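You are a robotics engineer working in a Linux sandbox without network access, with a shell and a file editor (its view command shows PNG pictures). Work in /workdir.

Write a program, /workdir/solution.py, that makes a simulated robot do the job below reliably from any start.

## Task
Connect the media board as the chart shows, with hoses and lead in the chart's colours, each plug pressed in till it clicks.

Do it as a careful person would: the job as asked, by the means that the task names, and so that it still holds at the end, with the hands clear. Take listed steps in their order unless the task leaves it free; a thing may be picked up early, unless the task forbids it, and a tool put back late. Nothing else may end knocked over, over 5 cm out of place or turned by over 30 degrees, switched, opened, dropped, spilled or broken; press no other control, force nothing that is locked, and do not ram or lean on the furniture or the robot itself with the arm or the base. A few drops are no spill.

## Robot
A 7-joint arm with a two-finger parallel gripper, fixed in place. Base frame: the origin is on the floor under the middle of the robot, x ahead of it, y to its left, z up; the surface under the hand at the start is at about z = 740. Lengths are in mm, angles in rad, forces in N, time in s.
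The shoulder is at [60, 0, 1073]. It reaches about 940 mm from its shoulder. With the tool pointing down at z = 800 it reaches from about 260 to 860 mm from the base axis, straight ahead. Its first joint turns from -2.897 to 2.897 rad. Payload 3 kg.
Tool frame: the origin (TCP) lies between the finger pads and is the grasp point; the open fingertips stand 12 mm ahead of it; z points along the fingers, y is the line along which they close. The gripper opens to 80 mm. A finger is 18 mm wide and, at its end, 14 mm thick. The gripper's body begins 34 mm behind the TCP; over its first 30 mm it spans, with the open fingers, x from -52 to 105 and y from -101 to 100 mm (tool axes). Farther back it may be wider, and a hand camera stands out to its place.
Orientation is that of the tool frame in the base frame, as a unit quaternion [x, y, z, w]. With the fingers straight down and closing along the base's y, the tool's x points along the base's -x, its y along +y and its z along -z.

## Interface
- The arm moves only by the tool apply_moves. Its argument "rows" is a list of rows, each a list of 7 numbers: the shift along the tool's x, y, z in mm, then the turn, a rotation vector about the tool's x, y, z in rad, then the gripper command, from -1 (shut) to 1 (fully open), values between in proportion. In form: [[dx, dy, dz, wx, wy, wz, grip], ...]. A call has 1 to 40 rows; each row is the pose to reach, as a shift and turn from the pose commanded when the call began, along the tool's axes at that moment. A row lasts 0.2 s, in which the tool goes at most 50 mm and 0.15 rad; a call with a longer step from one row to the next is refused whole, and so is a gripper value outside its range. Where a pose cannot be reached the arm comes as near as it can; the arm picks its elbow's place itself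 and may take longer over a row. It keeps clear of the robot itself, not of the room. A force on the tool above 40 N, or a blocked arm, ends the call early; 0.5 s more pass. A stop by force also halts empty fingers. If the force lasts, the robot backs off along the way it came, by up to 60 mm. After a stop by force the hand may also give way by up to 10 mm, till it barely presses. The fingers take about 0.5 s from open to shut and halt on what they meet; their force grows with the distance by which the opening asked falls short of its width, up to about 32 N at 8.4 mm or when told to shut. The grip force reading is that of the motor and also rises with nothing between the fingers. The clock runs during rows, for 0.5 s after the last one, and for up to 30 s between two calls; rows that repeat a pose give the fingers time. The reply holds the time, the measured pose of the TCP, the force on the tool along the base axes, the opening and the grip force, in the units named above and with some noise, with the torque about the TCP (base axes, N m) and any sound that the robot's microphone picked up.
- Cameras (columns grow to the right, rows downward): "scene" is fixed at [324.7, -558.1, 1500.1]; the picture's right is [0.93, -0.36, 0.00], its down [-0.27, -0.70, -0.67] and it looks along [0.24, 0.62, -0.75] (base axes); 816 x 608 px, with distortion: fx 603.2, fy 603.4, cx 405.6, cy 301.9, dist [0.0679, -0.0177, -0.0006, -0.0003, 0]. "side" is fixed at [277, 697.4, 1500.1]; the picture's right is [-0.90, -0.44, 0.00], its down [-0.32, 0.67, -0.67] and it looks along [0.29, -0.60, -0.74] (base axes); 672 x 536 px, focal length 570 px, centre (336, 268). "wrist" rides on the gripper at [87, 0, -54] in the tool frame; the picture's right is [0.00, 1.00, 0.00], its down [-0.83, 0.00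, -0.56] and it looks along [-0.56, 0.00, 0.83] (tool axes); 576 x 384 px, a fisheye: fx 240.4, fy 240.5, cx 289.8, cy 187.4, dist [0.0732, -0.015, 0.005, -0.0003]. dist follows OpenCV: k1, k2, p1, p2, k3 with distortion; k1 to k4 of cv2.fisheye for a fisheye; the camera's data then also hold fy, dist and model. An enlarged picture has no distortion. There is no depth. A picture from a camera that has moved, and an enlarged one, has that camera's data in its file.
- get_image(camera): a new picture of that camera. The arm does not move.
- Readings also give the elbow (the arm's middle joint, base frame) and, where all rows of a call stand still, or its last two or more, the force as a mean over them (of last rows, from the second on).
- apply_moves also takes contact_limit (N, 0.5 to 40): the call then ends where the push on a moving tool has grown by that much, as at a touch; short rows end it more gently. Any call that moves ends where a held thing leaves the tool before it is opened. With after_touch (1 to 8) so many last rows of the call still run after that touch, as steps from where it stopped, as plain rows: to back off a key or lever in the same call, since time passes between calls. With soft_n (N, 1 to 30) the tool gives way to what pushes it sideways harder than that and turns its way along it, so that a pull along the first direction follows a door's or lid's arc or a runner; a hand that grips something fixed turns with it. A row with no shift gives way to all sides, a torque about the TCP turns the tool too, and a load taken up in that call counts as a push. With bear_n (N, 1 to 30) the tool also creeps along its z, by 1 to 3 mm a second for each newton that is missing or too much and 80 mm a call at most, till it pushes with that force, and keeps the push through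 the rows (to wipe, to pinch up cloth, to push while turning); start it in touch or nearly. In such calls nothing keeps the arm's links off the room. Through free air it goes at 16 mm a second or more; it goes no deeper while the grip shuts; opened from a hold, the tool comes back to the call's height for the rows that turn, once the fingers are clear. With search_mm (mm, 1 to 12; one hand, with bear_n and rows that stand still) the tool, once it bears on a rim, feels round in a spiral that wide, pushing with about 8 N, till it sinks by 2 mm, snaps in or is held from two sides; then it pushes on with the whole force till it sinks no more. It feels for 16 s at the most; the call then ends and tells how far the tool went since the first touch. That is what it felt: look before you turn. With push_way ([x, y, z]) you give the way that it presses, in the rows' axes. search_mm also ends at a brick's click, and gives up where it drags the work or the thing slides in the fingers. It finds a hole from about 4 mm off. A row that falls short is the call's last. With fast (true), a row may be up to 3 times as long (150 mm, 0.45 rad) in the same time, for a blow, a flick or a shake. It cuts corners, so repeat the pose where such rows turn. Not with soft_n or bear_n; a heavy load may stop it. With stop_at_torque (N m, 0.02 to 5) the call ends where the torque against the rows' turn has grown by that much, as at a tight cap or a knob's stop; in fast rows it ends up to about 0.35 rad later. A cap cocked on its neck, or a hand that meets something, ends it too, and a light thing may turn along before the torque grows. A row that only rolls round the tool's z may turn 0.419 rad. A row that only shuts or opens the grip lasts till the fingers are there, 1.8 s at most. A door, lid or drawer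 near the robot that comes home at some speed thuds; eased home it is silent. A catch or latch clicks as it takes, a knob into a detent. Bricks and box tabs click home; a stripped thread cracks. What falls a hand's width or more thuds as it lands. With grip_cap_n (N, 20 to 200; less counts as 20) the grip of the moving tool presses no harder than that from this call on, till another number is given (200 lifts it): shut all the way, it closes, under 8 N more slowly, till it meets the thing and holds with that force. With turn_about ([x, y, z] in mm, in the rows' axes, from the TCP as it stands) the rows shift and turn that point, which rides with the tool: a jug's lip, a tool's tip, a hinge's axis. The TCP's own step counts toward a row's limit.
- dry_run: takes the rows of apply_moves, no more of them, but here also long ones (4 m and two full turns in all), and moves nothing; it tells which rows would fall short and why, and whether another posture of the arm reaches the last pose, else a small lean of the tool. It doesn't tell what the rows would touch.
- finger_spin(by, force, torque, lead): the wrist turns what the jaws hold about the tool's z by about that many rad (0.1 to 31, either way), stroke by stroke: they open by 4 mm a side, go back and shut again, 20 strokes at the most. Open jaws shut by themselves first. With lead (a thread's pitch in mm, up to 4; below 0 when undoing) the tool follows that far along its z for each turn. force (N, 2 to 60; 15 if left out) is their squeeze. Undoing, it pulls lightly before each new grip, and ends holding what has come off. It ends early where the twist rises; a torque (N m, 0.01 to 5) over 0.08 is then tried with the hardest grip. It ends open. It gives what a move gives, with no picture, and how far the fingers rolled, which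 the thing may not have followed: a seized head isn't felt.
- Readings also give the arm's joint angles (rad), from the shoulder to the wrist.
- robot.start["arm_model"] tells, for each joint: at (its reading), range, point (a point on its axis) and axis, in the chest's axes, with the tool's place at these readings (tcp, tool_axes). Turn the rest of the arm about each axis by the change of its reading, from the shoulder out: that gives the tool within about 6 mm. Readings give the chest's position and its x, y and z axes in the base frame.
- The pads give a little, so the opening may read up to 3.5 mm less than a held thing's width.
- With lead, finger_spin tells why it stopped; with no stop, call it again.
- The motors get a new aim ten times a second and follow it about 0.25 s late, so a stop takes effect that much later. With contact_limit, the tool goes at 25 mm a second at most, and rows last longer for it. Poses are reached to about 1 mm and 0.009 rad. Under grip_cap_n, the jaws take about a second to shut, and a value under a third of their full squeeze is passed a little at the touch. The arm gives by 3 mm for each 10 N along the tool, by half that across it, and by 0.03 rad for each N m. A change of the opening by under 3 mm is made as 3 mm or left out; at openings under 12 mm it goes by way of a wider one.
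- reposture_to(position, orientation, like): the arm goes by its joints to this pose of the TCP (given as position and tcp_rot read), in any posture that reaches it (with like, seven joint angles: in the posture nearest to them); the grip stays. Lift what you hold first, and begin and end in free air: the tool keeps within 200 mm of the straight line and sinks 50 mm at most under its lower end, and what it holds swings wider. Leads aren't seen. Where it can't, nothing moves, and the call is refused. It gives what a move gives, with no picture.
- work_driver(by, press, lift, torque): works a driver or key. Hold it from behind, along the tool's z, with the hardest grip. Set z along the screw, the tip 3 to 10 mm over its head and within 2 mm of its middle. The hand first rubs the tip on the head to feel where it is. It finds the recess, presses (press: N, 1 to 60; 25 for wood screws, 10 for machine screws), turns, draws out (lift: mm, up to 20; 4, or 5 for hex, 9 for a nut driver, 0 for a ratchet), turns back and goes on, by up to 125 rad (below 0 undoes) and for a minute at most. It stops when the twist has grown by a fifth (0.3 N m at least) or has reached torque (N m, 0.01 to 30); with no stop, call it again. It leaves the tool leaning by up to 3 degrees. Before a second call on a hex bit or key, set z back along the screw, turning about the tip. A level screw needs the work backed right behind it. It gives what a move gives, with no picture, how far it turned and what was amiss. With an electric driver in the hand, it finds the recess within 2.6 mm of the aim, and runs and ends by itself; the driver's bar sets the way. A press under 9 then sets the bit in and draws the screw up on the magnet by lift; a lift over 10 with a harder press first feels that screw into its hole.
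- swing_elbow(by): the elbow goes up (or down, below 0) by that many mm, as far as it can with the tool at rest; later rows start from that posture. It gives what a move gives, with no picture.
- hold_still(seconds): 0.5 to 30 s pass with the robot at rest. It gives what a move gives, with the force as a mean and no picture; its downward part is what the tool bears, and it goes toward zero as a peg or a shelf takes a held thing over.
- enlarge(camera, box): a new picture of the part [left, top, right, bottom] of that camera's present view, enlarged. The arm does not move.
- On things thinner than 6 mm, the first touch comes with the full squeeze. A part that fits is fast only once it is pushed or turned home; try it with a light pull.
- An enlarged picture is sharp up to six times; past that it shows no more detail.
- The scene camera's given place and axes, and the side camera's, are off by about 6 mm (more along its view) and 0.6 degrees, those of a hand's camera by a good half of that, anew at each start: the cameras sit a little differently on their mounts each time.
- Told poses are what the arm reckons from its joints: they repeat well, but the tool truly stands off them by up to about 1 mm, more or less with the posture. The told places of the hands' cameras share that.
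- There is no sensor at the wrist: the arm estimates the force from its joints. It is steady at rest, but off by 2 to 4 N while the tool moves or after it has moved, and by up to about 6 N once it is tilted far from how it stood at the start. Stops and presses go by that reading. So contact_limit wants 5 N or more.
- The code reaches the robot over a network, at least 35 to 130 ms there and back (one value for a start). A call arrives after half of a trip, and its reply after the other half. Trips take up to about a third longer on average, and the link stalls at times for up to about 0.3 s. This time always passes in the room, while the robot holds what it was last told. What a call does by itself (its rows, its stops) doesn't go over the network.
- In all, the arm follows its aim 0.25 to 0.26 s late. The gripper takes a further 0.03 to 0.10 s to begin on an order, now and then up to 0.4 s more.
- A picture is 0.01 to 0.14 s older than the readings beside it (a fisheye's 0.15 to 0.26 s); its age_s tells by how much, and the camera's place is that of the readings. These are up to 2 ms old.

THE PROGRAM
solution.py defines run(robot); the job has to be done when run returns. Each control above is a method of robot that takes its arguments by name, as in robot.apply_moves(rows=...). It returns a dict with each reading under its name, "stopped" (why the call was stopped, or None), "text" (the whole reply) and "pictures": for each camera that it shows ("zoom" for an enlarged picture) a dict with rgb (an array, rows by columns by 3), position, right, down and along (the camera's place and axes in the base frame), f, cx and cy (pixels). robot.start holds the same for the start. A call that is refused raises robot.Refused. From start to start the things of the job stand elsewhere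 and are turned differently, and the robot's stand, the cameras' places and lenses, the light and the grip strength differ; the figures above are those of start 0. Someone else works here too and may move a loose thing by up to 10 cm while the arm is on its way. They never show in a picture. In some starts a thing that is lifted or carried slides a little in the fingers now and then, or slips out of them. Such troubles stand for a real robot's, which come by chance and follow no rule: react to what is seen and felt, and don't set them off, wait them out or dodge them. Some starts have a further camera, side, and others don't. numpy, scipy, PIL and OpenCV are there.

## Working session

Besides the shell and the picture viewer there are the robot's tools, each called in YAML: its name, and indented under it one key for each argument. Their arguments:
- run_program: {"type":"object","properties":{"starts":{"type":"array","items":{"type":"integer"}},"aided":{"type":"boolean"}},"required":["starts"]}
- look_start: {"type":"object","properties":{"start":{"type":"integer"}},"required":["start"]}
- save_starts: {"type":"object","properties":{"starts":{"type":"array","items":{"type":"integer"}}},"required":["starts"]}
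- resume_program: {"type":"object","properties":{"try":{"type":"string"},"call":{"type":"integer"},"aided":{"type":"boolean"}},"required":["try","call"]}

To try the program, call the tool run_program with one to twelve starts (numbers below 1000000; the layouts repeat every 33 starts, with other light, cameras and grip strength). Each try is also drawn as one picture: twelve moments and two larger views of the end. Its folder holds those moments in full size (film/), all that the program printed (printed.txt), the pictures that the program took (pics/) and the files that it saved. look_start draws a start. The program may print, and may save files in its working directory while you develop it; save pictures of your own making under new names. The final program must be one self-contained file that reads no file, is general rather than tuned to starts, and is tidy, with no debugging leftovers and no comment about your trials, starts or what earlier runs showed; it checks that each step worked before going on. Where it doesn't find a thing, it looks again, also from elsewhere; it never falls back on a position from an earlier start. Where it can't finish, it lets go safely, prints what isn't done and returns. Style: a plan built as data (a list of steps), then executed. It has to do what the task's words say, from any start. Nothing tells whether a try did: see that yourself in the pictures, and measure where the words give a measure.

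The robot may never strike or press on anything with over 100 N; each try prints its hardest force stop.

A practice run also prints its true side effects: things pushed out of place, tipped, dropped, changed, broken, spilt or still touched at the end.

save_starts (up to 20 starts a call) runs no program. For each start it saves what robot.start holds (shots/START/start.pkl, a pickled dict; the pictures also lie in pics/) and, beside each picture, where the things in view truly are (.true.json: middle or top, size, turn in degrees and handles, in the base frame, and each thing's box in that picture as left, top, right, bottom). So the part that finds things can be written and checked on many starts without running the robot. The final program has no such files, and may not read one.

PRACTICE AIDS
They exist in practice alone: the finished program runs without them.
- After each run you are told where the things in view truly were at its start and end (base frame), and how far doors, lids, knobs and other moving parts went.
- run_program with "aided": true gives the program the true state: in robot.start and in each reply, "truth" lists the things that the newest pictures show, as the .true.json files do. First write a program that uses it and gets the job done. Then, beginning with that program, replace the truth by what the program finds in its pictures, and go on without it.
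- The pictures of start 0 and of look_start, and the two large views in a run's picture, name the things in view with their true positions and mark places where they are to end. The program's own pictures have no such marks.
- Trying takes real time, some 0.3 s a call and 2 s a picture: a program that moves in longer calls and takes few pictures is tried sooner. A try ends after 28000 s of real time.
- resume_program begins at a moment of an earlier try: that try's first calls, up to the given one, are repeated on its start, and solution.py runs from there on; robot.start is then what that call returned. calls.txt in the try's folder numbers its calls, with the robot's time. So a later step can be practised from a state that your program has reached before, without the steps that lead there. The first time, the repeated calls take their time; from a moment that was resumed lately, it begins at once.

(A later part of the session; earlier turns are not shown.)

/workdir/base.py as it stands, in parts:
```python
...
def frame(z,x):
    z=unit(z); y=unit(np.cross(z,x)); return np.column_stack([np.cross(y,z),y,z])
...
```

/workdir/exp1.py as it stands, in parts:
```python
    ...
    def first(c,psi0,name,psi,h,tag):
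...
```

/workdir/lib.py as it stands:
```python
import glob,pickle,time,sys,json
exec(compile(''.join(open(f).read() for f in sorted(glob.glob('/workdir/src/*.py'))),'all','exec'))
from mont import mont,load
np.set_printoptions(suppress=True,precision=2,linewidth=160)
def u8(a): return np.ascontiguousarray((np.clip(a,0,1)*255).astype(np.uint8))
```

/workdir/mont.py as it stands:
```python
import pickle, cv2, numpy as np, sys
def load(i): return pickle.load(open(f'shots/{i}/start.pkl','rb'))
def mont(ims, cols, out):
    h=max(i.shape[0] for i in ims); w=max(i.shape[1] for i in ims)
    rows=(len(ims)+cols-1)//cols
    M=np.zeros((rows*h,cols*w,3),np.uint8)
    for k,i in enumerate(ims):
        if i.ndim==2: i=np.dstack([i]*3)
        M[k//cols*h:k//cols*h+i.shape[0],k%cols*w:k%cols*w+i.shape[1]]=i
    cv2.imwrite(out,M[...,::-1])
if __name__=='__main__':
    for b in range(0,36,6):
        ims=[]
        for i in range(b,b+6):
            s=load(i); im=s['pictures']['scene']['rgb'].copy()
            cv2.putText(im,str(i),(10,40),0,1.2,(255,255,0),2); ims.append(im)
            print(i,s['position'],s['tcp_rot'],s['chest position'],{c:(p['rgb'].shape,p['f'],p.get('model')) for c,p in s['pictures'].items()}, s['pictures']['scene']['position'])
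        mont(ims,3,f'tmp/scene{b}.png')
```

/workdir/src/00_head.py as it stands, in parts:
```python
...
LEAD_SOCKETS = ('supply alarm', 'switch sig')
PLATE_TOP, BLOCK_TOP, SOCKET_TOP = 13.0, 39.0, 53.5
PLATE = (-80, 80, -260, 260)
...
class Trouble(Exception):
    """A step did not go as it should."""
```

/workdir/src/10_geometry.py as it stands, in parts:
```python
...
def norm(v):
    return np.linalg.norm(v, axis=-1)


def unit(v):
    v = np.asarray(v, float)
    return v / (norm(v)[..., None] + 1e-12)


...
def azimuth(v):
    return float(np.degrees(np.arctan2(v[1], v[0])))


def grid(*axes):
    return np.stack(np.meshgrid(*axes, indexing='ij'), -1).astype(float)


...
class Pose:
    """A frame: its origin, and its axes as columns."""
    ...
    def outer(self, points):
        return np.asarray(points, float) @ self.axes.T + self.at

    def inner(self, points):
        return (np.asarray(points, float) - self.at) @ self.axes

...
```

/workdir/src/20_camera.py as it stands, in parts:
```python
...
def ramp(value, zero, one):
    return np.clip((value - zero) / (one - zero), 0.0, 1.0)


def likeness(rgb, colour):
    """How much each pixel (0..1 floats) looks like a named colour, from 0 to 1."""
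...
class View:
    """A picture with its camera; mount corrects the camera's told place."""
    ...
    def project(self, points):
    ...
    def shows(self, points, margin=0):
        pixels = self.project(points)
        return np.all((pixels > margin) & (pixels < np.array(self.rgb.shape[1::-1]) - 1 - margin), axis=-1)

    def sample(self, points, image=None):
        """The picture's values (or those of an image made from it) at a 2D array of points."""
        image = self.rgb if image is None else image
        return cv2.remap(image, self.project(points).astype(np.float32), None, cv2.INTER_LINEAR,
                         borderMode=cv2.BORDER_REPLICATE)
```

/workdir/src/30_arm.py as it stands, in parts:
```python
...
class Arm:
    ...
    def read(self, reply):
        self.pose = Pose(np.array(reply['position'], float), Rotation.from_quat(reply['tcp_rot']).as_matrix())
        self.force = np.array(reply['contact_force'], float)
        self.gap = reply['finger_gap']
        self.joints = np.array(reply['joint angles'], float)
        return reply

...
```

run_program:
  starts: [21,28,32,17,3,30]

```text
start 21: the program ran to its end; ended at 31 s after 25 calls; force stops 0; side effects: none; picture: runs/010_start21/film.png
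truly, at the start (base frame, mm): blue hose middle [568.0, -142.0, 744.0]; blue hose plug middle [544.0, 6.0, 747.0], turned -173.0 degrees; blue hose plug middle [584.0, -290.0, 747.0], turned 176.0 degrees; blue hose middle [683.0, 350.0, 744.0]; blue hose plug middle [685.0, 500.0, 747.0], turned 178.0 degrees; blue hose plug middle [681.0, 201.0, 747.0], turned 177.0 degrees; red hose middle [543.0, 345.0, 744.0]; red hose plug middle [552.0, 494.0, 747.0], turned 179.0 degrees; red hose plug middle [533.0, 196.0, 747.0], turned 178.0 degrees; red hose middle [629.0, -92.0, 744.0]; red hose plug middle [635.0, 58.0, 747.0], turned 180.0 degrees; red hose plug middle [622.0, -241.0, 747.0], turned 179.0 degrees; yellow hose middle [609.0, 300.0, 744.0]; yellow hose plug middle [596.0, 448.0, 747.0], turned -174.0 degrees; yellow hose plug middle [622.0, 151.0, 747.0], turned -175.0 degrees; yellow hose middle [570.0, -117.0, 749.0]
truly, at the end (base frame, mm): blue hose middle [568.0, -142.0, 744.0]; blue hose plug middle [544.0, 6.0, 747.0], turned -173.0 degrees; blue hose plug middle [584.0, -290.0, 747.0], turned 176.0 degrees; blue hose middle [683.0, 350.0, 744.0]; blue hose plug middle [685.0, 500.0, 747.0], turned 178.0 degrees; blue hose plug middle [681.0, 201.0, 747.0], turned 177.0 degrees; red hose middle [543.0, 345.0, 744.0]; red hose plug middle [552.0, 494.0, 747.0], turned 179.0 degrees; red hose plug middle [533.0, 196.0, 747.0], turned 178.0 degrees; red hose middle [629.0, -92.0, 744.0]; red hose plug middle [635.0, 58.0, 747.0], turned 180.0 degrees; red hose plug middle [622.0, -241.0, 747.0], turned 179.0 degrees; yellow hose middle [609.0, 300.0, 744.0]; yellow hose plug middle [596.0, 448.0, 747.0], turned -174.0 degrees; yellow hose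 plug middle [622.0, 151.0, 747.0], turned -175.0 degrees; yellow hose middle [570.0, -117.0, 749.0]
0.44189712 0.91352177 [785.3 148.2 740. ] 0.12857142857129994
22 10 0.5 [-0.2  0.5  0.1  1.8 -0.1  0.9 -1.2]
16 6 0.4 [ 0.1  0.5 -0.   1.7  0.   0.9  0. ]
16 6 0.3 [ 0.3  0.6 -0.2  1.6  0.1  1.   1. ]
14 8 0.3 [ 0.1  0.6  0.2  1.6 -0.1  1.  -0.7]
22 8 0.3 [ 0.3  0.6  0.   1.5 -0.   1.   0.4]
24 11 0.3 [ 0.6  0.7 -0.1  1.4  0.1  1.   1.3]
[-5.2  1.7  2. ] [-0.4 -0.2 -0.1] [794.7 139.5 741.6] 0.06204809892828864 0.3757955688328707
[[ 0.2 -0.  -0.  -0.2  0.1  0.  -0.   0.1 -0.1  0.1 -0.2  0.   0.1  0. ]
 [ 0.2  0.2  0.2  0.2  0.1 -0.2  0.1  0.1 -0.2  0.2 -0.1 -0.2 -0.3 -0.3]]
31.2 40.05721402168274

start 28: the program ran to its end; ended at 32 s after 25 calls; force stops 0; side effects: none; picture: runs/010_start28/film.png
truly, at the start (base frame, mm): blue hose middle [625.0, -192.0, 744.0]; blue hose plug middle [612.0, -43.0, 747.0], turned -176.0 degrees; blue hose plug middle [643.0, -340.0, 747.0], turned -172.0 degrees; blue hose middle [676.0, 306.0, 744.0]; blue hose plug middle [703.0, 453.0, 747.0], turned 169.0 degrees; blue hose plug middle [650.0, 159.0, 747.0], turned 168.0 degrees; red hose middle [544.0, 270.0, 744.0]; red hose plug middle [544.0, 420.0, 747.0], turned -178.0 degrees; red hose plug middle [543.0, 121.0, 747.0], turned -179.0 degrees; red hose middle [655.0, -90.0, 746.0]; red hose plug middle [627.0, 56.0, 747.0], turned -173.0 degrees; red hose plug middle [703.0, -231.0, 748.0], turned 20.0 degrees; yellow hose middle [610.0, 273.0, 744.0]; yellow hose plug middle [608.0, 423.0, 747.0], turned -178.0 degrees; yellow hose plug middle [613.0, 124.0, 747.0], turned -179.0 degrees; yellow hose middle [575.0, -112.0, 744.0]
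truly, at the end (base frame, mm): blue hose middle [625.0, -192.0, 744.0]; blue hose plug middle [612.0, -43.0, 747.0], turned -176.0 degrees; blue hose plug middle [643.0, -340.0, 747.0], turned -172.0 degrees; blue hose middle [676.0, 306.0, 744.0]; blue hose plug middle [703.0, 453.0, 747.0], turned 169.0 degrees; blue hose plug middle [650.0, 159.0, 747.0], turned 168.0 degrees; red hose middle [544.0, 270.0, 744.0]; red hose plug middle [544.0, 420.0, 747.0], turned -178.0 degrees; red hose plug middle [543.0, 121.0, 747.0], turned -179.0 degrees; red hose middle [655.0, -90.0, 746.0]; red hose plug middle [627.0, 56.0, 747.0], turned -173.0 degrees; red hose plug middle [703.0, -231.0, 748.0], turned 20.0 degrees; yellow hose middle [610.0, 273.0, 744.0]; yellow hose plug middle [608.0, 423.0, 747.0], turned -178.0 degrees; yellow hose plug middle [613.0, 124.0, 747.0], turned -179.0 degrees; yellow hose middle [575.0, -112.0, 744.0]
0.81634337 0.94949174 [789.7  90.7 740. ] -0.6666666666659998
19 10 0.4 [-0.5  0.5  0.4  1.7 -0.3  0.9 -1.2]
13 6 0.4 [-0.2  0.5  0.2  1.7 -0.1  0.9  0.1]
15 7 0.4 [ 0.   0.5  0.1  1.6 -0.1  1.   1. ]
19 8 0.4 [-0.2  0.6  0.4  1.6 -0.3  1.  -0.7]
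19 8 0.5 [ 0.1  0.6  0.3  1.5 -0.2  1.   0.4]
21 9 0.3 [ 0.3  0.6  0.1  1.5 -0.1  1.   1.3]
[0.7 2.6 4.7] [ 0.1  0.1 -0.1] [795.9  90.8 740.9] 0.052955298967694714 0.16941764088986133
[[-0.  -0.   0.1  0.1 -0.1 -0.  -0.1 -0.2  0.1  0.   0.   0.1 -0.   0.1]
 [-0.   0.   0.1  0.  -0.1 -0.1  0.  -0.1 -0.   0.1  0.   0.   0.1 -0. ]]
31.9 42.7179160118103

start 32: the program ran to its end; ended at 33 s after 25 calls; force stops 0; side effects: none; picture: runs/010_start32/film.png
truly, at the start (base frame, mm): blue hose middle [441.0, -32.0, 744.0]; blue hose plug middle [441.0, 117.0, 747.0], turned 179.0 degrees; blue hose plug middle [440.0, -182.0, 747.0], turned 178.0 degrees; blue hose middle [573.0, 349.0, 744.0]; blue hose plug middle [573.0, 499.0, 747.0], turned 179.0 degrees; blue hose plug middle [574.0, 200.0, 747.0], turned 178.0 degrees; red hose middle [449.0, 366.0, 744.0]; red hose plug middle [446.0, 516.0, 747.0], turned -177.0 degrees; red hose plug middle [451.0, 217.0, 747.0], turned -178.0 degrees; red hose middle [587.0, -72.0, 744.0]; red hose plug middle [548.0, 72.0, 747.0], turned -171.0 degrees; red hose plug middle [636.0, -213.0, 747.0], turned -163.0 degrees; yellow hose middle [491.0, 327.0, 744.0]; yellow hose plug middle [493.0, 477.0, 747.0], turned 180.0 degrees; yellow hose plug middle [489.0, 178.0, 747.0], turned 179.0 degrees; yellow hose middle [532.0, -142.0, 744.0]
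truly, at the end (base frame, mm): blue hose middle [441.0, -32.0, 744.0]; blue hose plug middle [441.0, 117.0, 747.0], turned 179.0 degrees; blue hose plug middle [440.0, -182.0, 747.0], turned 178.0 degrees; blue hose middle [573.0, 349.0, 744.0]; blue hose plug middle [573.0, 499.0, 747.0], turned 179.0 degrees; blue hose plug middle [574.0, 200.0, 747.0], turned 178.0 degrees; red hose middle [449.0, 366.0, 744.0]; red hose plug middle [446.0, 516.0, 747.0], turned -177.0 degrees; red hose plug middle [451.0, 217.0, 747.0], turned -178.0 degrees; red hose middle [587.0, -72.0, 744.0]; red hose plug middle [548.0, 72.0, 747.0], turned -171.0 degrees; red hose plug middle [636.0, -213.0, 747.0], turned -163.0 degrees; yellow hose middle [491.0, 327.0, 744.0]; yellow hose plug middle [493.0, 477.0, 747.0], turned 180.0 degrees; yellow hose plug middle [489.0, 178.0, 747.0], turned 179.0 degrees; yellow hose middle [532.0, -142.0, 744.0]
0.7132635 0.9494565 [693.  138.9 740. ] -0.8571428571419997
24 10 0.3 [ 0.5  0.3 -0.6  2.1  0.2  0.8 -1.4]
19 6 0.3 [ 0.8  0.3 -0.8  2.1  0.3  0.8 -0.1]
16 7 0.3 [ 1.   0.4 -0.8  2.   0.4  0.9  0.8]
20 8 0.3 [ 0.7  0.4 -0.5  2.   0.2  0.8 -0.9]
18 8 0.3 [ 1.   0.5 -0.6  1.9  0.3  0.9  0.2]
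25 11 0.3 [ 1.2  0.5 -0.7  1.8  0.4  0.9  1.2]
[ 1.9 -0.9  2.6] [-0.3  0.  -0.4] [696.3 139.7 741.8] -0.030557239061083173 0.15593731613203943
[[ 0.2  0.1 -0.1 -0.1  0.1  0.1 -0.1  0.  -0.  -0.1 -0.1  0.2  0.  -0.1]
 [ 0.2  0.2  0.1  0.2  0.1 -0.   0.1  0.  -0.1  0.1 -0.2 -0.3 -0.2 -0.2]]
33.0 39.00543546676636

start 17: the program ran to its end; ended at 32 s after 25 calls; force stops 0; side effects: none; picture: runs/010_start17/film.png
truly, at the start (base frame, mm): blue hose middle [484.0, 11.0, 744.0]; blue hose plug middle [473.0, 160.0, 747.0], turned -177.0 degrees; blue hose plug middle [494.0, -138.0, 747.0], turned -178.0 degrees; blue hose middle [614.0, 401.0, 744.0]; blue hose plug middle [590.0, 548.0, 747.0], turned -172.0 degrees; blue hose plug middle [637.0, 253.0, 747.0], turned -173.0 degrees; red hose middle [509.0, 375.0, 744.0]; red hose plug middle [518.0, 525.0, 747.0], turned 179.0 degrees; red hose plug middle [499.0, 226.0, 747.0], turned 178.0 degrees; red hose middle [598.0, 122.0, 744.0]; red hose plug middle [587.0, 271.0, 747.0], turned -177.0 degrees; red hose plug middle [605.0, -28.0, 747.0], turned -180.0 degrees; yellow hose middle [532.0, 456.0, 744.0]; yellow hose plug middle [547.0, 605.0, 747.0], turned 175.0 degrees; yellow hose plug middle [516.0, 307.0, 747.0], turned 174.0 degrees; yellow hose middle [550.0, 14.0, 744.0]
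truly, at the end (base frame, mm): blue hose middle [484.0, 11.0, 744.0]; blue hose plug middle [473.0, 160.0, 747.0], turned -177.0 degrees; blue hose plug middle [494.0, -138.0, 747.0], turned -178.0 degrees; blue hose middle [614.0, 401.0, 744.0]; blue hose plug middle [590.0, 548.0, 747.0], turned -172.0 degrees; blue hose plug middle [637.0, 253.0, 747.0], turned -173.0 degrees; red hose middle [509.0, 375.0, 744.0]; red hose plug middle [518.0, 525.0, 747.0], turned 179.0 degrees; red hose plug middle [499.0, 226.0, 747.0], turned 178.0 degrees; red hose middle [598.0, 122.0, 744.0]; red hose plug middle [587.0, 271.0, 747.0], turned -177.0 degrees; red hose plug middle [605.0, -28.0, 747.0], turned -180.0 degrees; yellow hose middle [532.0, 456.0, 744.0]; yellow hose plug middle [547.0, 605.0, 747.0], turned 175.0 degrees; yellow hose plug middle [516.0, 307.0, 747.0], turned 174.0 degrees; yellow hose middle [550.0, 14.0, 744.0]
0.8870412 0.9341199 [737.7 243.  740. ] -0.4666666666661998
21 8 0.3 [ 0.2  0.3 -0.1  2.   0.1  0.8 -1.2]
19 6 0.3 [ 0.5  0.4 -0.3  1.9  0.1  0.9  0.1]
18 7 0.3 [ 0.7  0.5 -0.4  1.7  0.2  0.9  1.1]
17 8 0.3 [ 0.4  0.5 -0.   1.7  0.   1.  -0.7]
25 8 0.3 [ 0.7  0.7 -0.2  1.5  0.1  1.   0.5]
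28 10 0.4 [ 0.9  0.7 -0.3  1.4  0.2  1.1  1.4]
[-0.4  2.9 -0.6] [-0.1 -0.  -0.1] [745.1 239.  739. ] -0.03253481544027105 0.2006066691427435
[[-0.   0.  -0.   0.1  0.   0.  -0.1 -0.  -0.   0.1  0.1  0.   0.  -0.1]
 [-0.1  0.1 -0.1 -0.1 -0.1 -0.1  0.1 -0.1 -0.   0.  -0.   0.2  0.1  0.1]]
31.5 37.91364574432373

start 3: the program ran to its end; ended at 34 s after 25 calls; force stops 0; side effects: none; picture: runs/010_start3/film.png
truly, at the start (base frame, mm): blue hose middle [420.0, -28.0, 744.0]; blue hose plug middle [420.0, 122.0, 747.0], turned 179.0 degrees; blue hose plug middle [420.0, -177.0, 747.0], turned 178.0 degrees; blue hose middle [600.0, 432.0, 745.0]; blue hose plug middle [618.0, 580.0, 747.0], turned 175.0 degrees; blue hose plug middle [582.0, 283.0, 747.0], turned -9.0 degrees; red hose middle [429.0, 365.0, 744.0]; red hose plug middle [427.0, 515.0, 747.0], turned -177.0 degrees; red hose plug middle [430.0, 216.0, 747.0], turned -178.0 degrees; red hose middle [502.0, -76.0, 750.0]; red hose plug middle [493.0, 74.0, 747.0], turned 3.0 degrees; red hose plug middle [501.0, -225.0, 748.0], turned 180.0 degrees; yellow hose middle [492.0, 305.0, 744.0]; yellow hose plug middle [490.0, 455.0, 747.0], turned -179.0 degrees; yellow hose plug middle [494.0, 156.0, 747.0], turned -179.0 degrees; yellow hose middle [516.0, -15.0, 744.0]
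truly, at the end (base frame, mm): blue hose middle [420.0, -28.0, 744.0]; blue hose plug middle [420.0, 122.0, 747.0], turned 179.0 degrees; blue hose plug middle [420.0, -177.0, 747.0], turned 178.0 degrees; blue hose middle [600.0, 432.0, 745.0]; blue hose plug middle [618.0, 580.0, 747.0], turned 175.0 degrees; blue hose plug middle [582.0, 283.0, 747.0], turned -9.0 degrees; red hose middle [429.0, 365.0, 744.0]; red hose plug middle [427.0, 515.0, 747.0], turned -177.0 degrees; red hose plug middle [430.0, 216.0, 747.0], turned -178.0 degrees; red hose middle [502.0, -76.0, 750.0]; red hose plug middle [493.0, 74.0, 747.0], turned 3.0 degrees; red hose plug middle [501.0, -225.0, 748.0], turned 180.0 degrees; yellow hose middle [492.0, 305.0, 744.0]; yellow hose plug middle [490.0, 455.0, 747.0], turned -179.0 degrees; yellow hose plug middle [494.0, 156.0, 747.0], turned -179.0 degrees; yellow hose middle [516.0, -15.0, 744.0]
0.91979736 0.93368036 [689.  147.4 740. ] -0.35999999999963994
22 8 0.3 [ 0.6  0.3 -0.7  2.2  0.2  0.8 -1.5]
15 6 0.3 [ 0.8  0.3 -0.8  2.1  0.3  0.8 -0.2]
18 7 0.4 [ 1.1  0.5 -0.9  2.   0.5  0.9  0.8]
16 8 0.4 [ 0.8  0.4 -0.6  2.   0.3  0.8 -0.9]
25 8 0.8 [ 1.1  0.5 -0.7  1.9  0.4  0.9  0.2]
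25 9 0.4 [ 1.3  0.6 -0.8  1.8  0.5  1.   1.1]
[-2.1  2.4 -2. ] [-0.  -0.2  0.3] [694.3 140.2 738.5] -0.011228971884294302 0.15553576382161793
[[-0.   0.1  0.  -0.1  0.1  0.1 -0.3 -0.   0.1 -0.1  0.1 -0.   0.1 -0.1]
 [ 0.1  0.1 -0.   0.1 -0.  -0.  -0.1 -0.1  0.   0.1  0.  -0.  -0.1  0. ]]
33.2 43.15211009979248

start 30: the program ran to its end; ended at 32 s after 25 calls; force stops 0; side effects: none; picture: runs/010_start30/film.png
truly, at the start (base frame, mm): blue hose middle [550.0, -21.0, 744.0]; blue hose plug middle [550.0, 128.0, 747.0], turned 174.0 degrees; blue hose plug middle [551.0, -171.0, 747.0], turned 172.0 degrees; blue hose middle [663.0, 328.0, 744.0]; blue hose plug middle [650.0, 477.0, 747.0], turned -176.0 degrees; blue hose plug middle [676.0, 179.0, 747.0], turned -177.0 degrees; red hose middle [523.0, 365.0, 744.0]; red hose plug middle [525.0, 515.0, 747.0], turned -178.0 degrees; red hose plug middle [522.0, 216.0, 747.0], turned -179.0 degrees; red hose middle [631.0, -97.0, 744.0]; red hose plug middle [635.0, 53.0, 747.0], turned -179.0 degrees; red hose plug middle [628.0, -246.0, 747.0], turned 180.0 degrees; yellow hose middle [593.0, 350.0, 744.0]; yellow hose plug middle [612.0, 498.0, 747.0], turned 173.0 degrees; yellow hose plug middle [574.0, 201.0, 747.0], turned 173.0 degrees; yellow hose middle [562.0, -84.0, 744.0]
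truly, at the end (base frame, mm): blue hose middle [550.0, -21.0, 744.0]; blue hose plug middle [550.0, 128.0, 747.0], turned 174.0 degrees; blue hose plug middle [551.0, -171.0, 747.0], turned 172.0 degrees; blue hose middle [663.0, 328.0, 744.0]; blue hose plug middle [650.0, 477.0, 747.0], turned -176.0 degrees; blue hose plug middle [676.0, 179.0, 747.0], turned -177.0 degrees; red hose middle [523.0, 365.0, 744.0]; red hose plug middle [525.0, 515.0, 747.0], turned -178.0 degrees; red hose plug middle [522.0, 216.0, 747.0], turned -179.0 degrees; red hose middle [631.0, -97.0, 744.0]; red hose plug middle [635.0, 53.0, 747.0], turned -179.0 degrees; red hose plug middle [628.0, -246.0, 747.0], turned 180.0 degrees; yellow hose middle [593.0, 350.0, 744.0]; yellow hose plug middle [612.0, 498.0, 747.0], turned 173.0 degrees; yellow hose plug middle [574.0, 201.0, 747.0], turned 173.0 degrees; yellow hose middle [562.0, -84.0, 744.0]
0.96315575 0.94176936 [796.5 141.5 740. ] -0.5999999999994
24 10 0.5 [ 0.1  0.5 -0.2  1.7  0.1  0.9 -1.4]
16 6 0.4 [ 0.4  0.6 -0.4  1.7  0.3  1.  -0.1]
16 7 0.3 [ 0.6  0.7 -0.5  1.6  0.4  1.   0.9]
20 8 0.5 [ 0.4  0.6 -0.2  1.5  0.1  1.  -0.9]
29 8 0.8 [ 0.6  0.7 -0.3  1.4  0.2  1.1  0.2]
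30 10 0.3 [ 0.8  0.8 -0.5  1.4  0.4  1.1  1.2]
[ 1.4  2.  -2.2] [ 0.7 -0.1 -0.1] [794.9 139.  740. ] -0.020024092203909778 0.24973221816011915
[[ 0.   0.   0.  -0.  -0.   0.  -0.1 -0.   0.1 -0.  -0.  -0.1 -0.   0.1]
 [-0.1 -0.1 -0.1 -0.   0.   0.  -0.  -0.   0.   0.   0.  -0.   0.2  0.1]]
31.4 42.360350131988525
```

```bash
cd /workdir && cat >> lib.py <<'EOF'
def lv(run,n):
    d=pickle.load(open(f'/workdir/runs/{run}/v{n:03d}.pkl','rb')); v=View(d['lens']); v.pose=Pose(d['at'],d['axes']); v.d=d; v.n=n; return v
def lb(run):
    a,R,s=pickle.load(open(f'/workdir/runs/{run}/board.pkl','rb')); return Pose(a,R)
EOF
python3 -c "
from lib import *
mont([cv2.resize(u8(lv('010_start%d'%s,n).rgb),(440,440),interpolation=cv2.INTER_AREA) for s in (21,28,32) for n in (8,10,11,12)],4,'tmp/a.png')"
```

```text
(no output)
```

View /workdir/tmp/a.png

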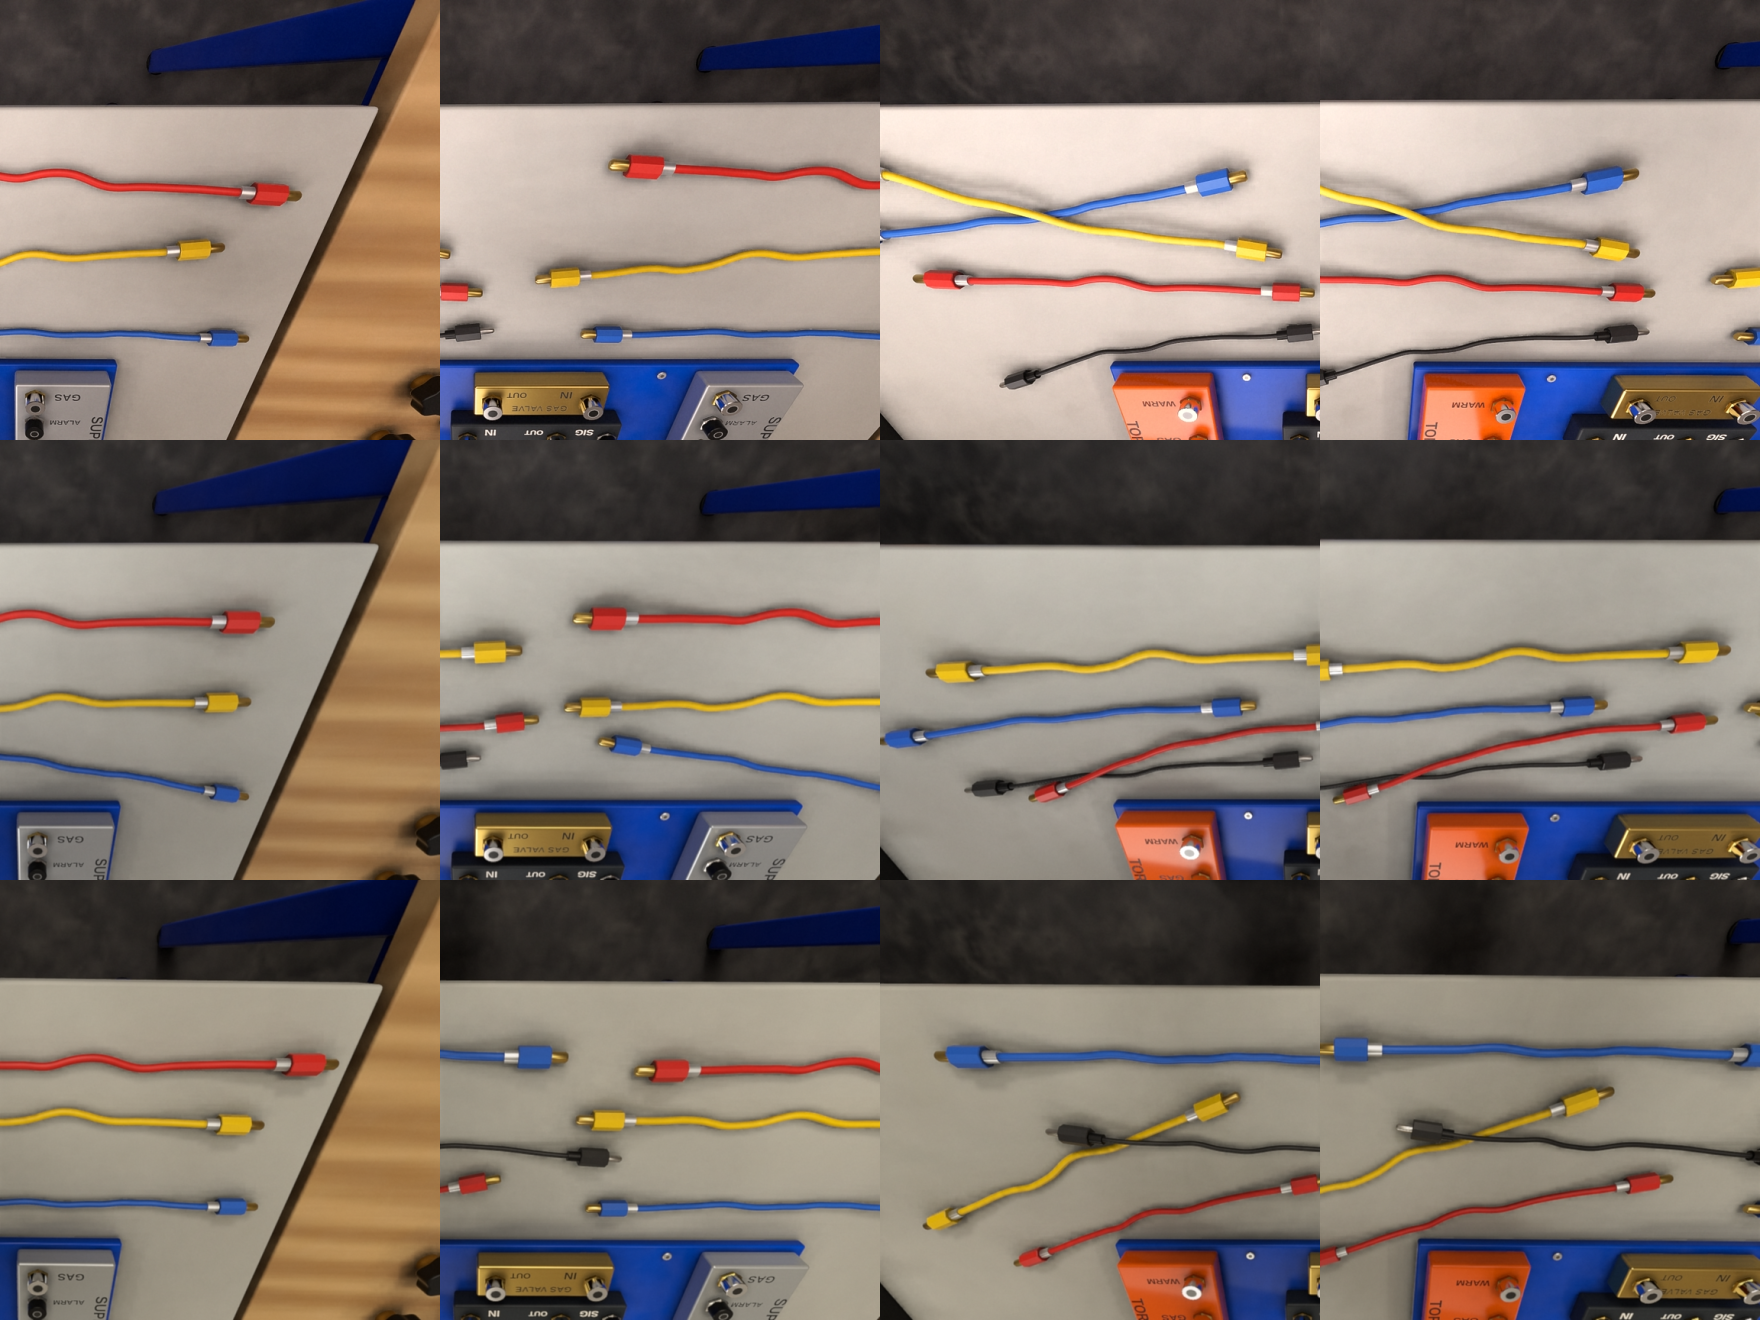

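```bash
cd /workdir && cat > src/50_plugs.py <<'EOF'


# ---------------------------------------------------------------- finding plugs and hoses

# A plug along its axis, from the middle of its body: collar end, body, tip end.
COLLAR_END, BODY_HALF, TIP_END = -22.0, 12.0, 25.0
BODY_RADIUS = 7.7
HOSE_LENGTH = 256.0
HOSE_RADII, LEAD_RADII = (4.2, 4.5, 3.0), (3.2, 4.0, 2.2)


@dataclass
class Plug:
    """The middle of a plug's body, its axis toward the tip, and how well it fits the pictures (0..1)."""
    at: np.ndarray
    axis: np.ndarray
    fit: float = 1.0

    @property
    def tip(self):
        return self.at + TIP_END * self.axis

    @property
    def collar(self):
        return self.at + COLLAR_END * self.axis


def directions(count):
    """Unit vectors spread evenly over the sphere."""
    z = 1 - (2 * np.arange(count) + 1) / count
    angle = np.arange(count) * np.pi * (3 - np.sqrt(5))
    return np.column_stack([np.sqrt(1 - z * z) * np.cos(angle), np.sqrt(1 - z * z) * np.sin(angle), z])


def contrast(one, other, half):
    """The difference of two samples' colours, from 0 to 1; it is 0.5 where they are half apart."""
    apart = norm(one[..., :3] - other[..., :3])
    return apart / (apart + half)


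class Sight:
    """What some views tell about the plugs and hoses of one colour."""
    BODY, TIP, COLLAR, HOSE = range(4)

    def __init__(self, views, colour):
        self.views = views
        lead = colour == 'black'
        tip, collar, self.hose_radius = LEAD_RADII if lead else HOSE_RADII
        colours = (colour, 'steel', colour, colour) if lead else (colour, 'brass', 'steel', colour)
        self.layers = []
        for view in views:
            rgb = cv2.GaussianBlur(view.rgb, (0, 0), 0.7)
            looks = {name: likeness(rgb, name) for name in set(colours)}
            self.layers.append(np.dstack([np.sqrt(rgb + 0.02), *(looks[name] for name in colours)]).astype(np.float32))
        # Points of the outline: part, place along and across the axis, radius of the rim they lie on, outward normal.
        half = ([(self.BODY, along, BODY_RADIUS, 0, 0, 1) for along in (-9, -3, 3, 9)]
                + [(self.BODY, end * BODY_HALF, 6, 4.8, end, 0) for end in (-1, 1)]
                + [(self.TIP, along, tip, 0, 0, 1) for along in (17, 21.5)]
                + [(self.TIP, TIP_END, 0.8, tip - 1.6, 1, 0)]
                + [(self.COLLAR, -19.5, collar, 0, 0, 1)]
                + [(self.HOSE, along, self.hose_radius, 0, 0, 1) for along in (-27, -33)])
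        outline = np.array(half, float)
        self.outline = np.vstack([outline, outline * [1, 1, -1, 1, 1, -1]])

    def score(self, at, axis, slack, parts=(0.4, 0.25, 0.15, 0.2), front=-np.inf):
        """How well plugs with these middles and axes fit the views, with outlines allowed to be slack mm off."""
        part, along, across, rim, out_along, out_across = self.outline[self.outline[:, 1] > front].T
        part = part.astype(int)
        share = (part[:, None] == np.arange(4)) / np.maximum(np.bincount(part, minlength=4), 1)
        total, weights = 0.0, 1e-3
        for view, layers in zip(self.views, self.layers):
            seen = view.shows(at + 15 * axis) & view.shows(at - 10 * axis)
            if not seen.any():
                continue
            ray = unit(at - view.pose.at)
            side = np.cross(axis, ray)
            broadside = np.maximum(norm(side), 0.3)[:, None]
            side = unit(side)[:, None]
            lengthwise = along + out_along * rim * np.sqrt(1.0001 - broadside ** 2) / broadside
            edge = at[:, None] + lengthwise[..., None] * axis[:, None] + across[:, None] * side
            out = slack * ((out_along / broadside)[..., None] * axis[:, None] + out_across[:, None] * side)
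            inside, outside = view.sample(edge - out, layers), view.sample(edge + out, layers)
            core = view.sample(edge - out * (2.0 / slack), layers)[:, np.arange(len(part)), 3 + part]
            sharp = contrast(inside, outside, 0.12) @ share
            fit = np.prod(((0.1 + sharp) * (0.15 + 0.85 * core @ share)) ** np.array(parts), axis=1)
            weight = seen * broadside[:, 0] ** 2
            total, weights = total + weight * np.sqrt(fit), weights + weight
        return (total / weights) ** 2

    def refine(self, plug, penalty, spread=2.5, **options):
        """The best fitting plug near this one; penalty(at, axis) is taken off the fit."""
        random = np.random.default_rng(0)
        mean, cover = np.concatenate([plug.at, 18 * plug.axis]), spread ** 2 * np.eye(6)
        for slack in np.geomspace(2.0, 0.5, 12):
            tries = random.multivariate_normal(mean, cover, 160)
            tries[:, 3:] = 18 * unit(tries[:, 3:])
            at, axis = tries[:, :3], tries[:, 3:] / 18
            best = tries[np.argsort(penalty(at, axis) - self.score(at, axis, slack, **options))[:16]]
            cover = 0.3 * cover + 0.7 * (best - mean).T @ (best - mean) / len(best)
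            mean = best.mean(0)
        at, axis = mean[None, :3], unit(mean[None, 3:])
        return Plug(at[0], axis[0], float((self.score(at, axis, 1.2, **options) - penalty(at, axis))[0]))

    def volume(self, points):
        """For a 3D array of points: how much each looks like each part, and like the inside of a body."""
        flat = points.reshape(len(points), -1, 3)
        parts, solid, count = 0.0, 1.0, 1e-3
        for view, layers in zip(self.views, self.layers):
            seen = view.shows(flat)
            if seen.any():
                size = max(1, int(6 * view.lens['f'] / np.median(view.pose.inner(flat[seen])[:, 2])))
                body = cv2.blur(layers[..., 3], (size, size))
                thick = cv2.erode(body, cv2.getStructuringElement(cv2.MORPH_ELLIPSE, (size, size)))
                values = view.sample(flat, np.dstack([layers[..., 3:], thick]))
                parts, count = parts + values[..., :4] * seen[..., None], count + seen
                solid = solid * np.where(seen, 0.1 + 0.9 * values[..., 4], 1.0)
        if np.isscalar(count):
            raise Trouble('the place is in none of the pictures')
        return (parts / count[..., None]).reshape(-1, 4), (solid ** (1 / np.maximum(count, 1)) * (count > 0.5)).ravel()

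    def plugs(self, frame, low, high, penalty, most=8):
        """The plugs with their middles in a box of the frame, best first."""
        cell, border = 3.0, 33.0
        points = grid(*(np.arange(a - border, b + border + cell, cell) for a, b in zip(low, high)))
        parts, solid = self.volume(frame.outer(points))
        strides = np.array([points.shape[1] * points.shape[2], points.shape[2], 1])
        points = points.reshape(-1, 3)
        seeds = np.flatnonzero((solid > 0.6) & np.all((points >= low) & (points <= high), axis=1))
        if not len(seeds):
            return []
        axes = directions(300)
        rough = np.ones((len(seeds), len(axes)), np.float32)
        for part, along in ((self.BODY, -8), (self.BODY, 8), (self.TIP, 20), (self.COLLAR, -18), (self.HOSE, -29)):
            rough *= 0.1 + parts[:, part][seeds[:, None] + np.rint(axes * along / cell).astype(int) @ strides]
        picked = np.flatnonzero(rough > 0.25)
        if not len(picked):
            return []
        seed, way = np.unravel_index(picked[np.argsort(-rough.ravel()[picked])[:20000]], rough.shape)
        at, axis = frame.outer(points[seeds[seed]]), axes[way] @ frame.axes.T
        scores = self.score(at, axis, 2.5) - penalty(at, axis)
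        found = []
        while len(found) < most and scores.max() > 0.3:
            best = scores.argmax()
            found.append(self.refine(Plug(at[best], axis[best]), penalty))
            scores[(norm(at - at[best]) < 14) & (axis @ axis[best] > 0)] = 0
        found.sort(key=lambda plug: -plug.fit)
        return [plug for n, plug in enumerate(found) if all(norm(plug.at - other.at) > 12 for other in found[:n])]
EOF
cat > t2.py <<'EOF'
from lib import *
def draw(v,p,im,col=(0,255,0)):
    s=unit(np.cross(p.axis,p.at-v.pose.at))
    pr=[(-36,3),(-22,3),(-22,4.5),(-12,4.5),(-12,7.7),(12,7.7),(12,4),(25,4)]; pr+=[(a,-b) for a,b in pr[::-1]]
    uv=v.project(np.array([p.at+a*p.axis+b*s for a,b in pr])); cv2.polylines(im,[(uv*16).astype(np.int32)],False,col,1,cv2.LINE_AA,4)
if __name__=='__main__':
  for s in map(int,sys.argv[1:]):
    run='010_start%d'%s; B=lb(run); V=[lv(run,n) for n in range(7,14)]
    pen=lambda at,ax: 0.02*np.maximum(0,B.at[2]+5-at[:,2])
    for c in ('blue','red','yellow','black'):
        t=time.time(); P=Sight(V,c).plugs(B,(-300,-480,6),(-40,390,15),pen)
        print(s,c,round(time.time()-t,1),' | '.join('%.2f %s %d %d'%(p.fit,(p.at+1.5*p.axis).round(1),azimuth(p.axis),np.degrees(np.arcsin(p.axis[2]))) for p in P))
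EOF
python3 t2.py 21 28 32
```

```text
21 blue 1.1 0.79 [ 584.9 -293.1  747.2] -85 -1 | 0.77 [543.1   4.5 750.9] 101 1 | 0.74 [683.7 499.  750.9] 90 1 | 0.73 [680.2 200.4 751.2] -96 9 | 0.67 [674.1 195.6 759.9] -50 -44 | 0.33 [710.5 206.9 757.9] -29 35
21 red 0.9 0.77 [ 622.  -242.1  751. ] -91 -1 | 0.76 [533.3 193.6 747.7] -104 45 | 0.75 [550.7 493.3 751.3] 86 0 | 0.71 [634.3  57.2 751.2] 87 0
21 yellow 1.6 0.79 [ 532.  -263.4  747.2] -107 8 | 0.75 [595.6  29.4 751.1] 80 -1 | 0.74 [594.9 448.  751.1] 93 -4 | 0.73 [620.4 149.7 752.3] -82 -5
21 black 1.0 0.70 [677.9  69.1 750.4] 99 4 | 0.64 [ 735.3 -222.6  750.9] -71 2
28 blue 1.0 0.73 [ 642.4 -338.9  752. ] -112 48 | 0.73 [612.2 -42.6 750.2] 93 0 | 0.72 [648.9 159.8 751.5] -104 9 | 0.70 [701.6 453.3 750.9] 78 -1 | 0.54 [692.5 444.8 762.8] 149 56
28 red 0.9 0.78 [544.4 420.2 749.2] 89 -1 | 0.76 [627.3  56.4 750. ] 97 0 | 0.71 [543.7 119.9 747.2] -105 53 | 0.71 [ 703.6 -231.9  749.4] -68 -3
28 yellow 1.7 0.77 [ 583.  -262.   749.7] -86 -2 | 0.77 [567.4  37.5 749.9] 92 -2 | 0.75 [607.4 423.1 750.4] 89 -4 | 0.72 [613.  124.  750.7] -87 -1
28 black 1.4 0.73 [665.5   7.2 749.8] 95 -1 | 0.70 [ 699.1 -290.6  749.1] -84 0 | 0.54 [ 689.9 -274.2  762.2] 139 63
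32 blue 1.0 0.75 [441.9 116.8 752.7] 90 7 | 0.72 [573.7 498.4 751.1] 88 -2 | 0.71 [ 440.7 -182.   750.7] -89 -2 | 0.70 [574.6 199.5 751.2] -89 0
32 red 0.9 0.78 [447.4 515.4 750.8] 90 0 | 0.74 [548.2  72.  751.2] 102 0 | 0.74 [451.2 217.2 752.1] -91 11 | 0.72 [ 635.9 -213.4  751.3] -66 -2
32 yellow 1.3 0.76 [494.5 476.4 751.3] 87 -3 | 0.76 [ 588.5 -281.2  751.2] -66 -3 | 0.74 [476.7  -3.7 752. ] 109 -3 | 0.73 [490.1 177.7 750.8] -91 2 | 0.68 [489.  467.9 764.9] 131 61
32 black 1.2 0.79 [522.9 174.2 750.7] 91 11 | 0.66 [ 499.6 -123.   757.4] -80 -39 | 0.53 [524.9 159.4 748.1] -121 62
```

```bash
cd /workdir && python3 - <<'EOF'
s=open('src/50_plugs.py').read()
a=s.index("            ray = unit(at - view.pose.at)"); b=s.index("    def refine")
s=s[:a]+'''            ray = unit(at - view.pose.at)[:, None]
            away = np.sum(axis[:, None] * ray, -1)
            side = unit(np.cross(axis[:, None], ray))
            ahead = np.cross(ray, side)
            edge = (at[:, None] + along[:, None] * axis[:, None] + across[:, None] * side
                    + (out_along * rim * np.abs(away))[..., None] * ahead)
            out = out_along[:, None] * ahead + out_across[:, None] * side
            sharp = contrast(view.sample(edge - slack * out, layers), view.sample(edge + slack * out, layers), 0.12)
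            core = view.sample(edge - 2 * out, layers)[:, np.arange(len(part)), 3 + part]
            beyond = (np.abs(along) - BODY_HALF) * np.sqrt(1.0001 - away ** 2) - 6 * away * np.sign(along)
            hidden = ramp(beyond, 1, -1) * (part != self.BODY)
            sharp, core = sharp + hidden * (0.4 - sharp), core + hidden * (0.6 - core)
            fit = np.prod(((0.1 + sharp @ share) * (0.15 + 0.85 * core @ share)) ** np.array(parts), axis=1)
            total, weights = total + seen * np.sqrt(fit), weights + seen
        return (total / weights) ** 2

'''+s[b:]
s=s.replace("total, weights = 0.0, 1e-3","total, weights = np.full(len(at), 0.1), 0.2")
open('src/50_plugs.py','w').write(s)
EOF
sed -i 's/13.0, 39.0, 53.5/12.0, 38.0, 52.0/' src/00_head.py; python3 t2.py 21 28 32 17 3 30
```

```text
21 blue 1.2 0.71 [543.1   4.6 750.8] 101 1 | 0.68 [683.6 499.1 750.9] 90 0 | 0.68 [ 584.8 -293.   747.5] -85 -2 | 0.67 [680.4 200.3 750.9] -95 8 | 0.32 [716.  206.2 754.2] -33 36 | 0.30 [740.8  -1.8 753.8] -46 -9
21 red 0.9 0.72 [ 622.1 -242.1  750.9] -91 -2 | 0.70 [550.7 493.3 751. ] 86 0 | 0.70 [532.3 194.4 752.3] -92 -6 | 0.68 [634.3  57.2 751.2] 87 0
21 yellow 1.6 0.71 [595.6  29.4 751.1] 79 -1 | 0.68 [594.9 448.1 750.8] 92 -4 | 0.68 [620.4 149.7 752.2] -82 -5 | 0.68 [ 532.  -263.2  747.7] -114 33
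21 black 1.2 0.68 [677.9  69.1 750.4] 99 4 | 0.50 [ 718.2 -203.3  767. ] 166 51 | 0.48 [ 734.2 -213.1  745.7] -32 -38
28 blue 1.0 0.68 [612.2 -42.6 750.2] 93 0 | 0.66 [648.9 159.8 751.5] -104 9 | 0.65 [ 643.3 -340.1  750.5] -81 -1 | 0.65 [701.7 453.3 750.8] 79 -1 | 0.29 [741.5 -50.9 753.9] -47 -5
28 red 0.9 0.72 [544.4 420.2 749.2] 89 -1 | 0.71 [627.3  56.3 750. ] 97 0 | 0.70 [543.  120.8 750.4] -89 0 | 0.68 [ 703.7 -231.9  749.3] -68 -3
28 yellow 1.7 0.72 [567.5  37.5 749.8] 92 -2 | 0.70 [ 583.  -262.   749.5] -86 -1 | 0.70 [607.4 423.1 750.6] 88 -4 | 0.67 [613.  124.  750.7] -87 -1 | 0.50 [746.9  48.9 760.1] -123 45
28 black 1.3 0.71 [665.6   7.1 749.6] 95 0 | 0.66 [ 699.3 -290.7  748.8] -84 0 | 0.49 [ 695.8 -273.9  750.8] -11 -50 | 0.46 [663.9 -10.3 751.8] -103 7
32 blue 1.1 0.68 [ 440.7 -182.1  750.8] -89 -2 | 0.68 [442.2 117.1 751.2] 89 2 | 0.67 [573.7 498.4 751.1] 88 -3 | 0.65 [574.5 199.5 751.3] -89 0 | 0.38 [439.8 121.  763.9] 131 69 | 0.27 [644.   -0.2 752.8] -42 -12
32 red 0.9 0.72 [447.4 515.4 750.6] 90 0 | 0.70 [548.2  72.  751.2] 102 0 | 0.68 [451.6 216.8 751.1] -90 7 | 0.67 [ 636.2 -213.5  751. ] -66 -2
32 yellow 1.6 0.71 [494.6 476.5 751.1] 87 -3 | 0.68 [476.7  -3.7 752. ] 109 -3 | 0.68 [ 588.8 -281.5  750.8] -66 -3 | 0.68 [490.2 177.7 750.8] -91 1
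32 black 1.4 0.73 [522.9 174.2 750.7] 91 10 | 0.64 [ 501.6 -123.3  751.8] -95 -7 | 0.54 [517.6 178.2 762.1] 25 -59
17 blue 1.2 0.68 [ 494.6 -140.2  744.6] -87 8 | 0.68 [473.4 158.6 747.9] 93 -2 | 0.67 [590.7 547.2 747.1] 106 12 | 0.66 [636.3 251.8 748.3] -80 0 | 0.36 [662.6 238.  758.5] -44 25 | 0.33 [664.1 272.  756.3] 50 37 | 0.33 [665.8 283.5 751. ] 60 23
17 red 1.0 0.72 [605.2 -29.  747.4] -87 -1 | 0.71 [499.1 225.2 748.2] -92 -2 | 0.69 [586.3 269.8 748.2] 92 -1 | 0.69 [518.2 523.9 748. ] 84 -4 | 0.43 [510.1 333.9 747.3] -81 22 | 0.43 [508.7 308.8 749.6] -143 81
17 yellow 2.0 0.70 [ 536.4 -137.4  747.6] -93 -3 | 0.70 [516.3 306.7 749. ] -97 7 | 0.69 [546.8 603.9 748.3] 82 -3 | 0.57 [562.6 162.  749.4] 82 -9 | 0.52 [540.7 594.9 763.6] -154 60 | 0.47 [697.3 192.4 761.8] -155 26
17 black 1.5 0.72 [532.5 269.5 748.1] 101 9 | 0.72 [580.6 -24.6 746.8] -83 0 | 0.57 [529.5 272.9 758.2] 41 -72
3 blue 1.2 0.71 [ 419.1 -177.3  747.4] -89 -2 | 0.68 [419.1 122.1 746.9] 89 2 | 0.66 [581.  283.2 747.3] -99 1 | 0.37 [627.1  76.5 752.1] 137 73 | 0.35 [629.4 260.3 742.9] -26 -46 | 0.32 [642.2  -0.1 749.5] -41 -12
3 red 1.0 0.70 [ 499.4 -225.3  748.2] -88 -4 | 0.70 [492.4  73.7 747.7] 92 -1 | 0.68 [427.  515.3 747.2] 90 0 | 0.68 [429.4 215.6 746.8] -89 2
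3 yellow 1.7 0.74 [ 490.3 -162.   748.3] -95 -2 | 0.70 [552.9 129.9 747.2] 71 -1 | 0.67 [488.9 455.1 748.2] 89 -4 | 0.67 [492.5 155.9 748.5] -87 -4
3 black 1.2 0.70 [580.3  57.7 747.6] 99 3 | 0.61 [ 617.2 -238.3  747.6] -83 0 | 0.49 [ 615.7 -225.4  745.1] -37 -40 | 0.43 [605.4 -90.7 745.5] 90 9
30 blue 1.1 0.73 [ 550.8 -171.8  749.6] -88 -2 | 0.69 [649.  475.6 749.4] 93 -2 | 0.69 [549.9 127.2 749.1] 89 0 | 0.68 [674.7 177.7 750. ] -83 -2 | 0.46 [554.   85.9 752.6] -88 -1 | 0.33 [742.7  -2.6 753.3] -46 -5
30 red 1.0 0.72 [634.2  51.7 749.6] 88 0 | 0.70 [ 627.3 -247.5  749.1] -89 -2 | 0.69 [524.7 514.3 748.6] 89 0 | 0.68 [521.4 214.5 749.9] -90 -1
30 yellow 1.7 0.70 [611.8 497.2 749. ] 81 -3 | 0.70 [ 563.4 -234.9  749.5] -87 -5 | 0.69 [573.3 200.3 749.3] -96 0 | 0.66 [560.4  64.8 749.4] 89 0
30 black 1.2 0.72 [682.8  95.8 749.2] 94 0 | 0.64 [ 706.1 -201.7  749.4] -85 0 | 0.53 [ 706.  -188.6  745.7] -19 -45 | 0.43 [678.6  79.4 752.9] -120 19
```

```bash
cd /workdir && cat >> lib.py <<'EOF'
def crop(v,p,r=42,size=220,lead=False,txt=''):
    ray=unit(p.at-v.pose.at); a=unit(np.cross(v.pose.axes[:,1],ray)); b=np.cross(ray,a); g=np.linspace(-r,r,size)
    im=u8(v.sample(p.at+g[None,:,None]*a+g[:,None,None]*b))
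    s=unit(np.cross(p.axis,ray)); m=np.cross(p.axis,s); t,c,h=LEAD_RADII if lead else HOSE_RADII
    def px(X):
        d=X-v.pose.at; d=d/(d@ray)[:,None]*norm(p.at-v.pose.at); return ((np.c_[d@a,d@b]+r)/(2*r)*(size-1)*16).astype(np.int32)
    for t0,t1,R in [(-36,COLLAR_END,h),(COLLAR_END,-BODY_HALF,c),(-BODY_HALF,BODY_HALF,BODY_RADIUS),(BODY_HALF,TIP_END,t)]:
        for sg in (-1,1): cv2.polylines(im,[px(np.array([p.at+k*p.axis+sg*R*s for k in (t0,t1)]))],False,(0,255,0),1,cv2.LINE_AA,4)
    an=np.linspace(0,6.283,20)[:,None]
    for k,R in [(-BODY_HALF,BODY_RADIUS),(BODY_HALF,BODY_RADIUS),(TIP_END,t-1.6)]: cv2.polylines(im,[px(p.at+k*p.axis+R*(np.cos(an)*s+np.sin(an)*m))],False,(0,255,0),1,cv2.LINE_AA,4)
    cv2.putText(im,txt or '%.2f v%d'%(p.fit,getattr(v,'n',-1)),(2,12),0,.45,(255,0,255),1); return im
EOF
cat > t3.py <<'EOF'
from lib import *
ims=[]
for s,c in [(21,'black'),(17,'blue'),(32,'black'),(21,'yellow')]:
    run='010_start%d'%s; B=lb(run); V=[lv(run,n) for n in range(7,14)]
    pen=lambda at,ax: 0.02*np.maximum(0,B.at[2]+5-at[:,2])
    for p in Sight(V,c).plugs(B,(-300,-480,6),(-40,390,15),pen)[:4]:
        ims+=[crop(v,p,lead=c=='black') for v in V if v.shows(p.at)]
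mont(ims,8,'tmp/a.png')
EOF
python3 t3.py
```

```text
(no output)
```

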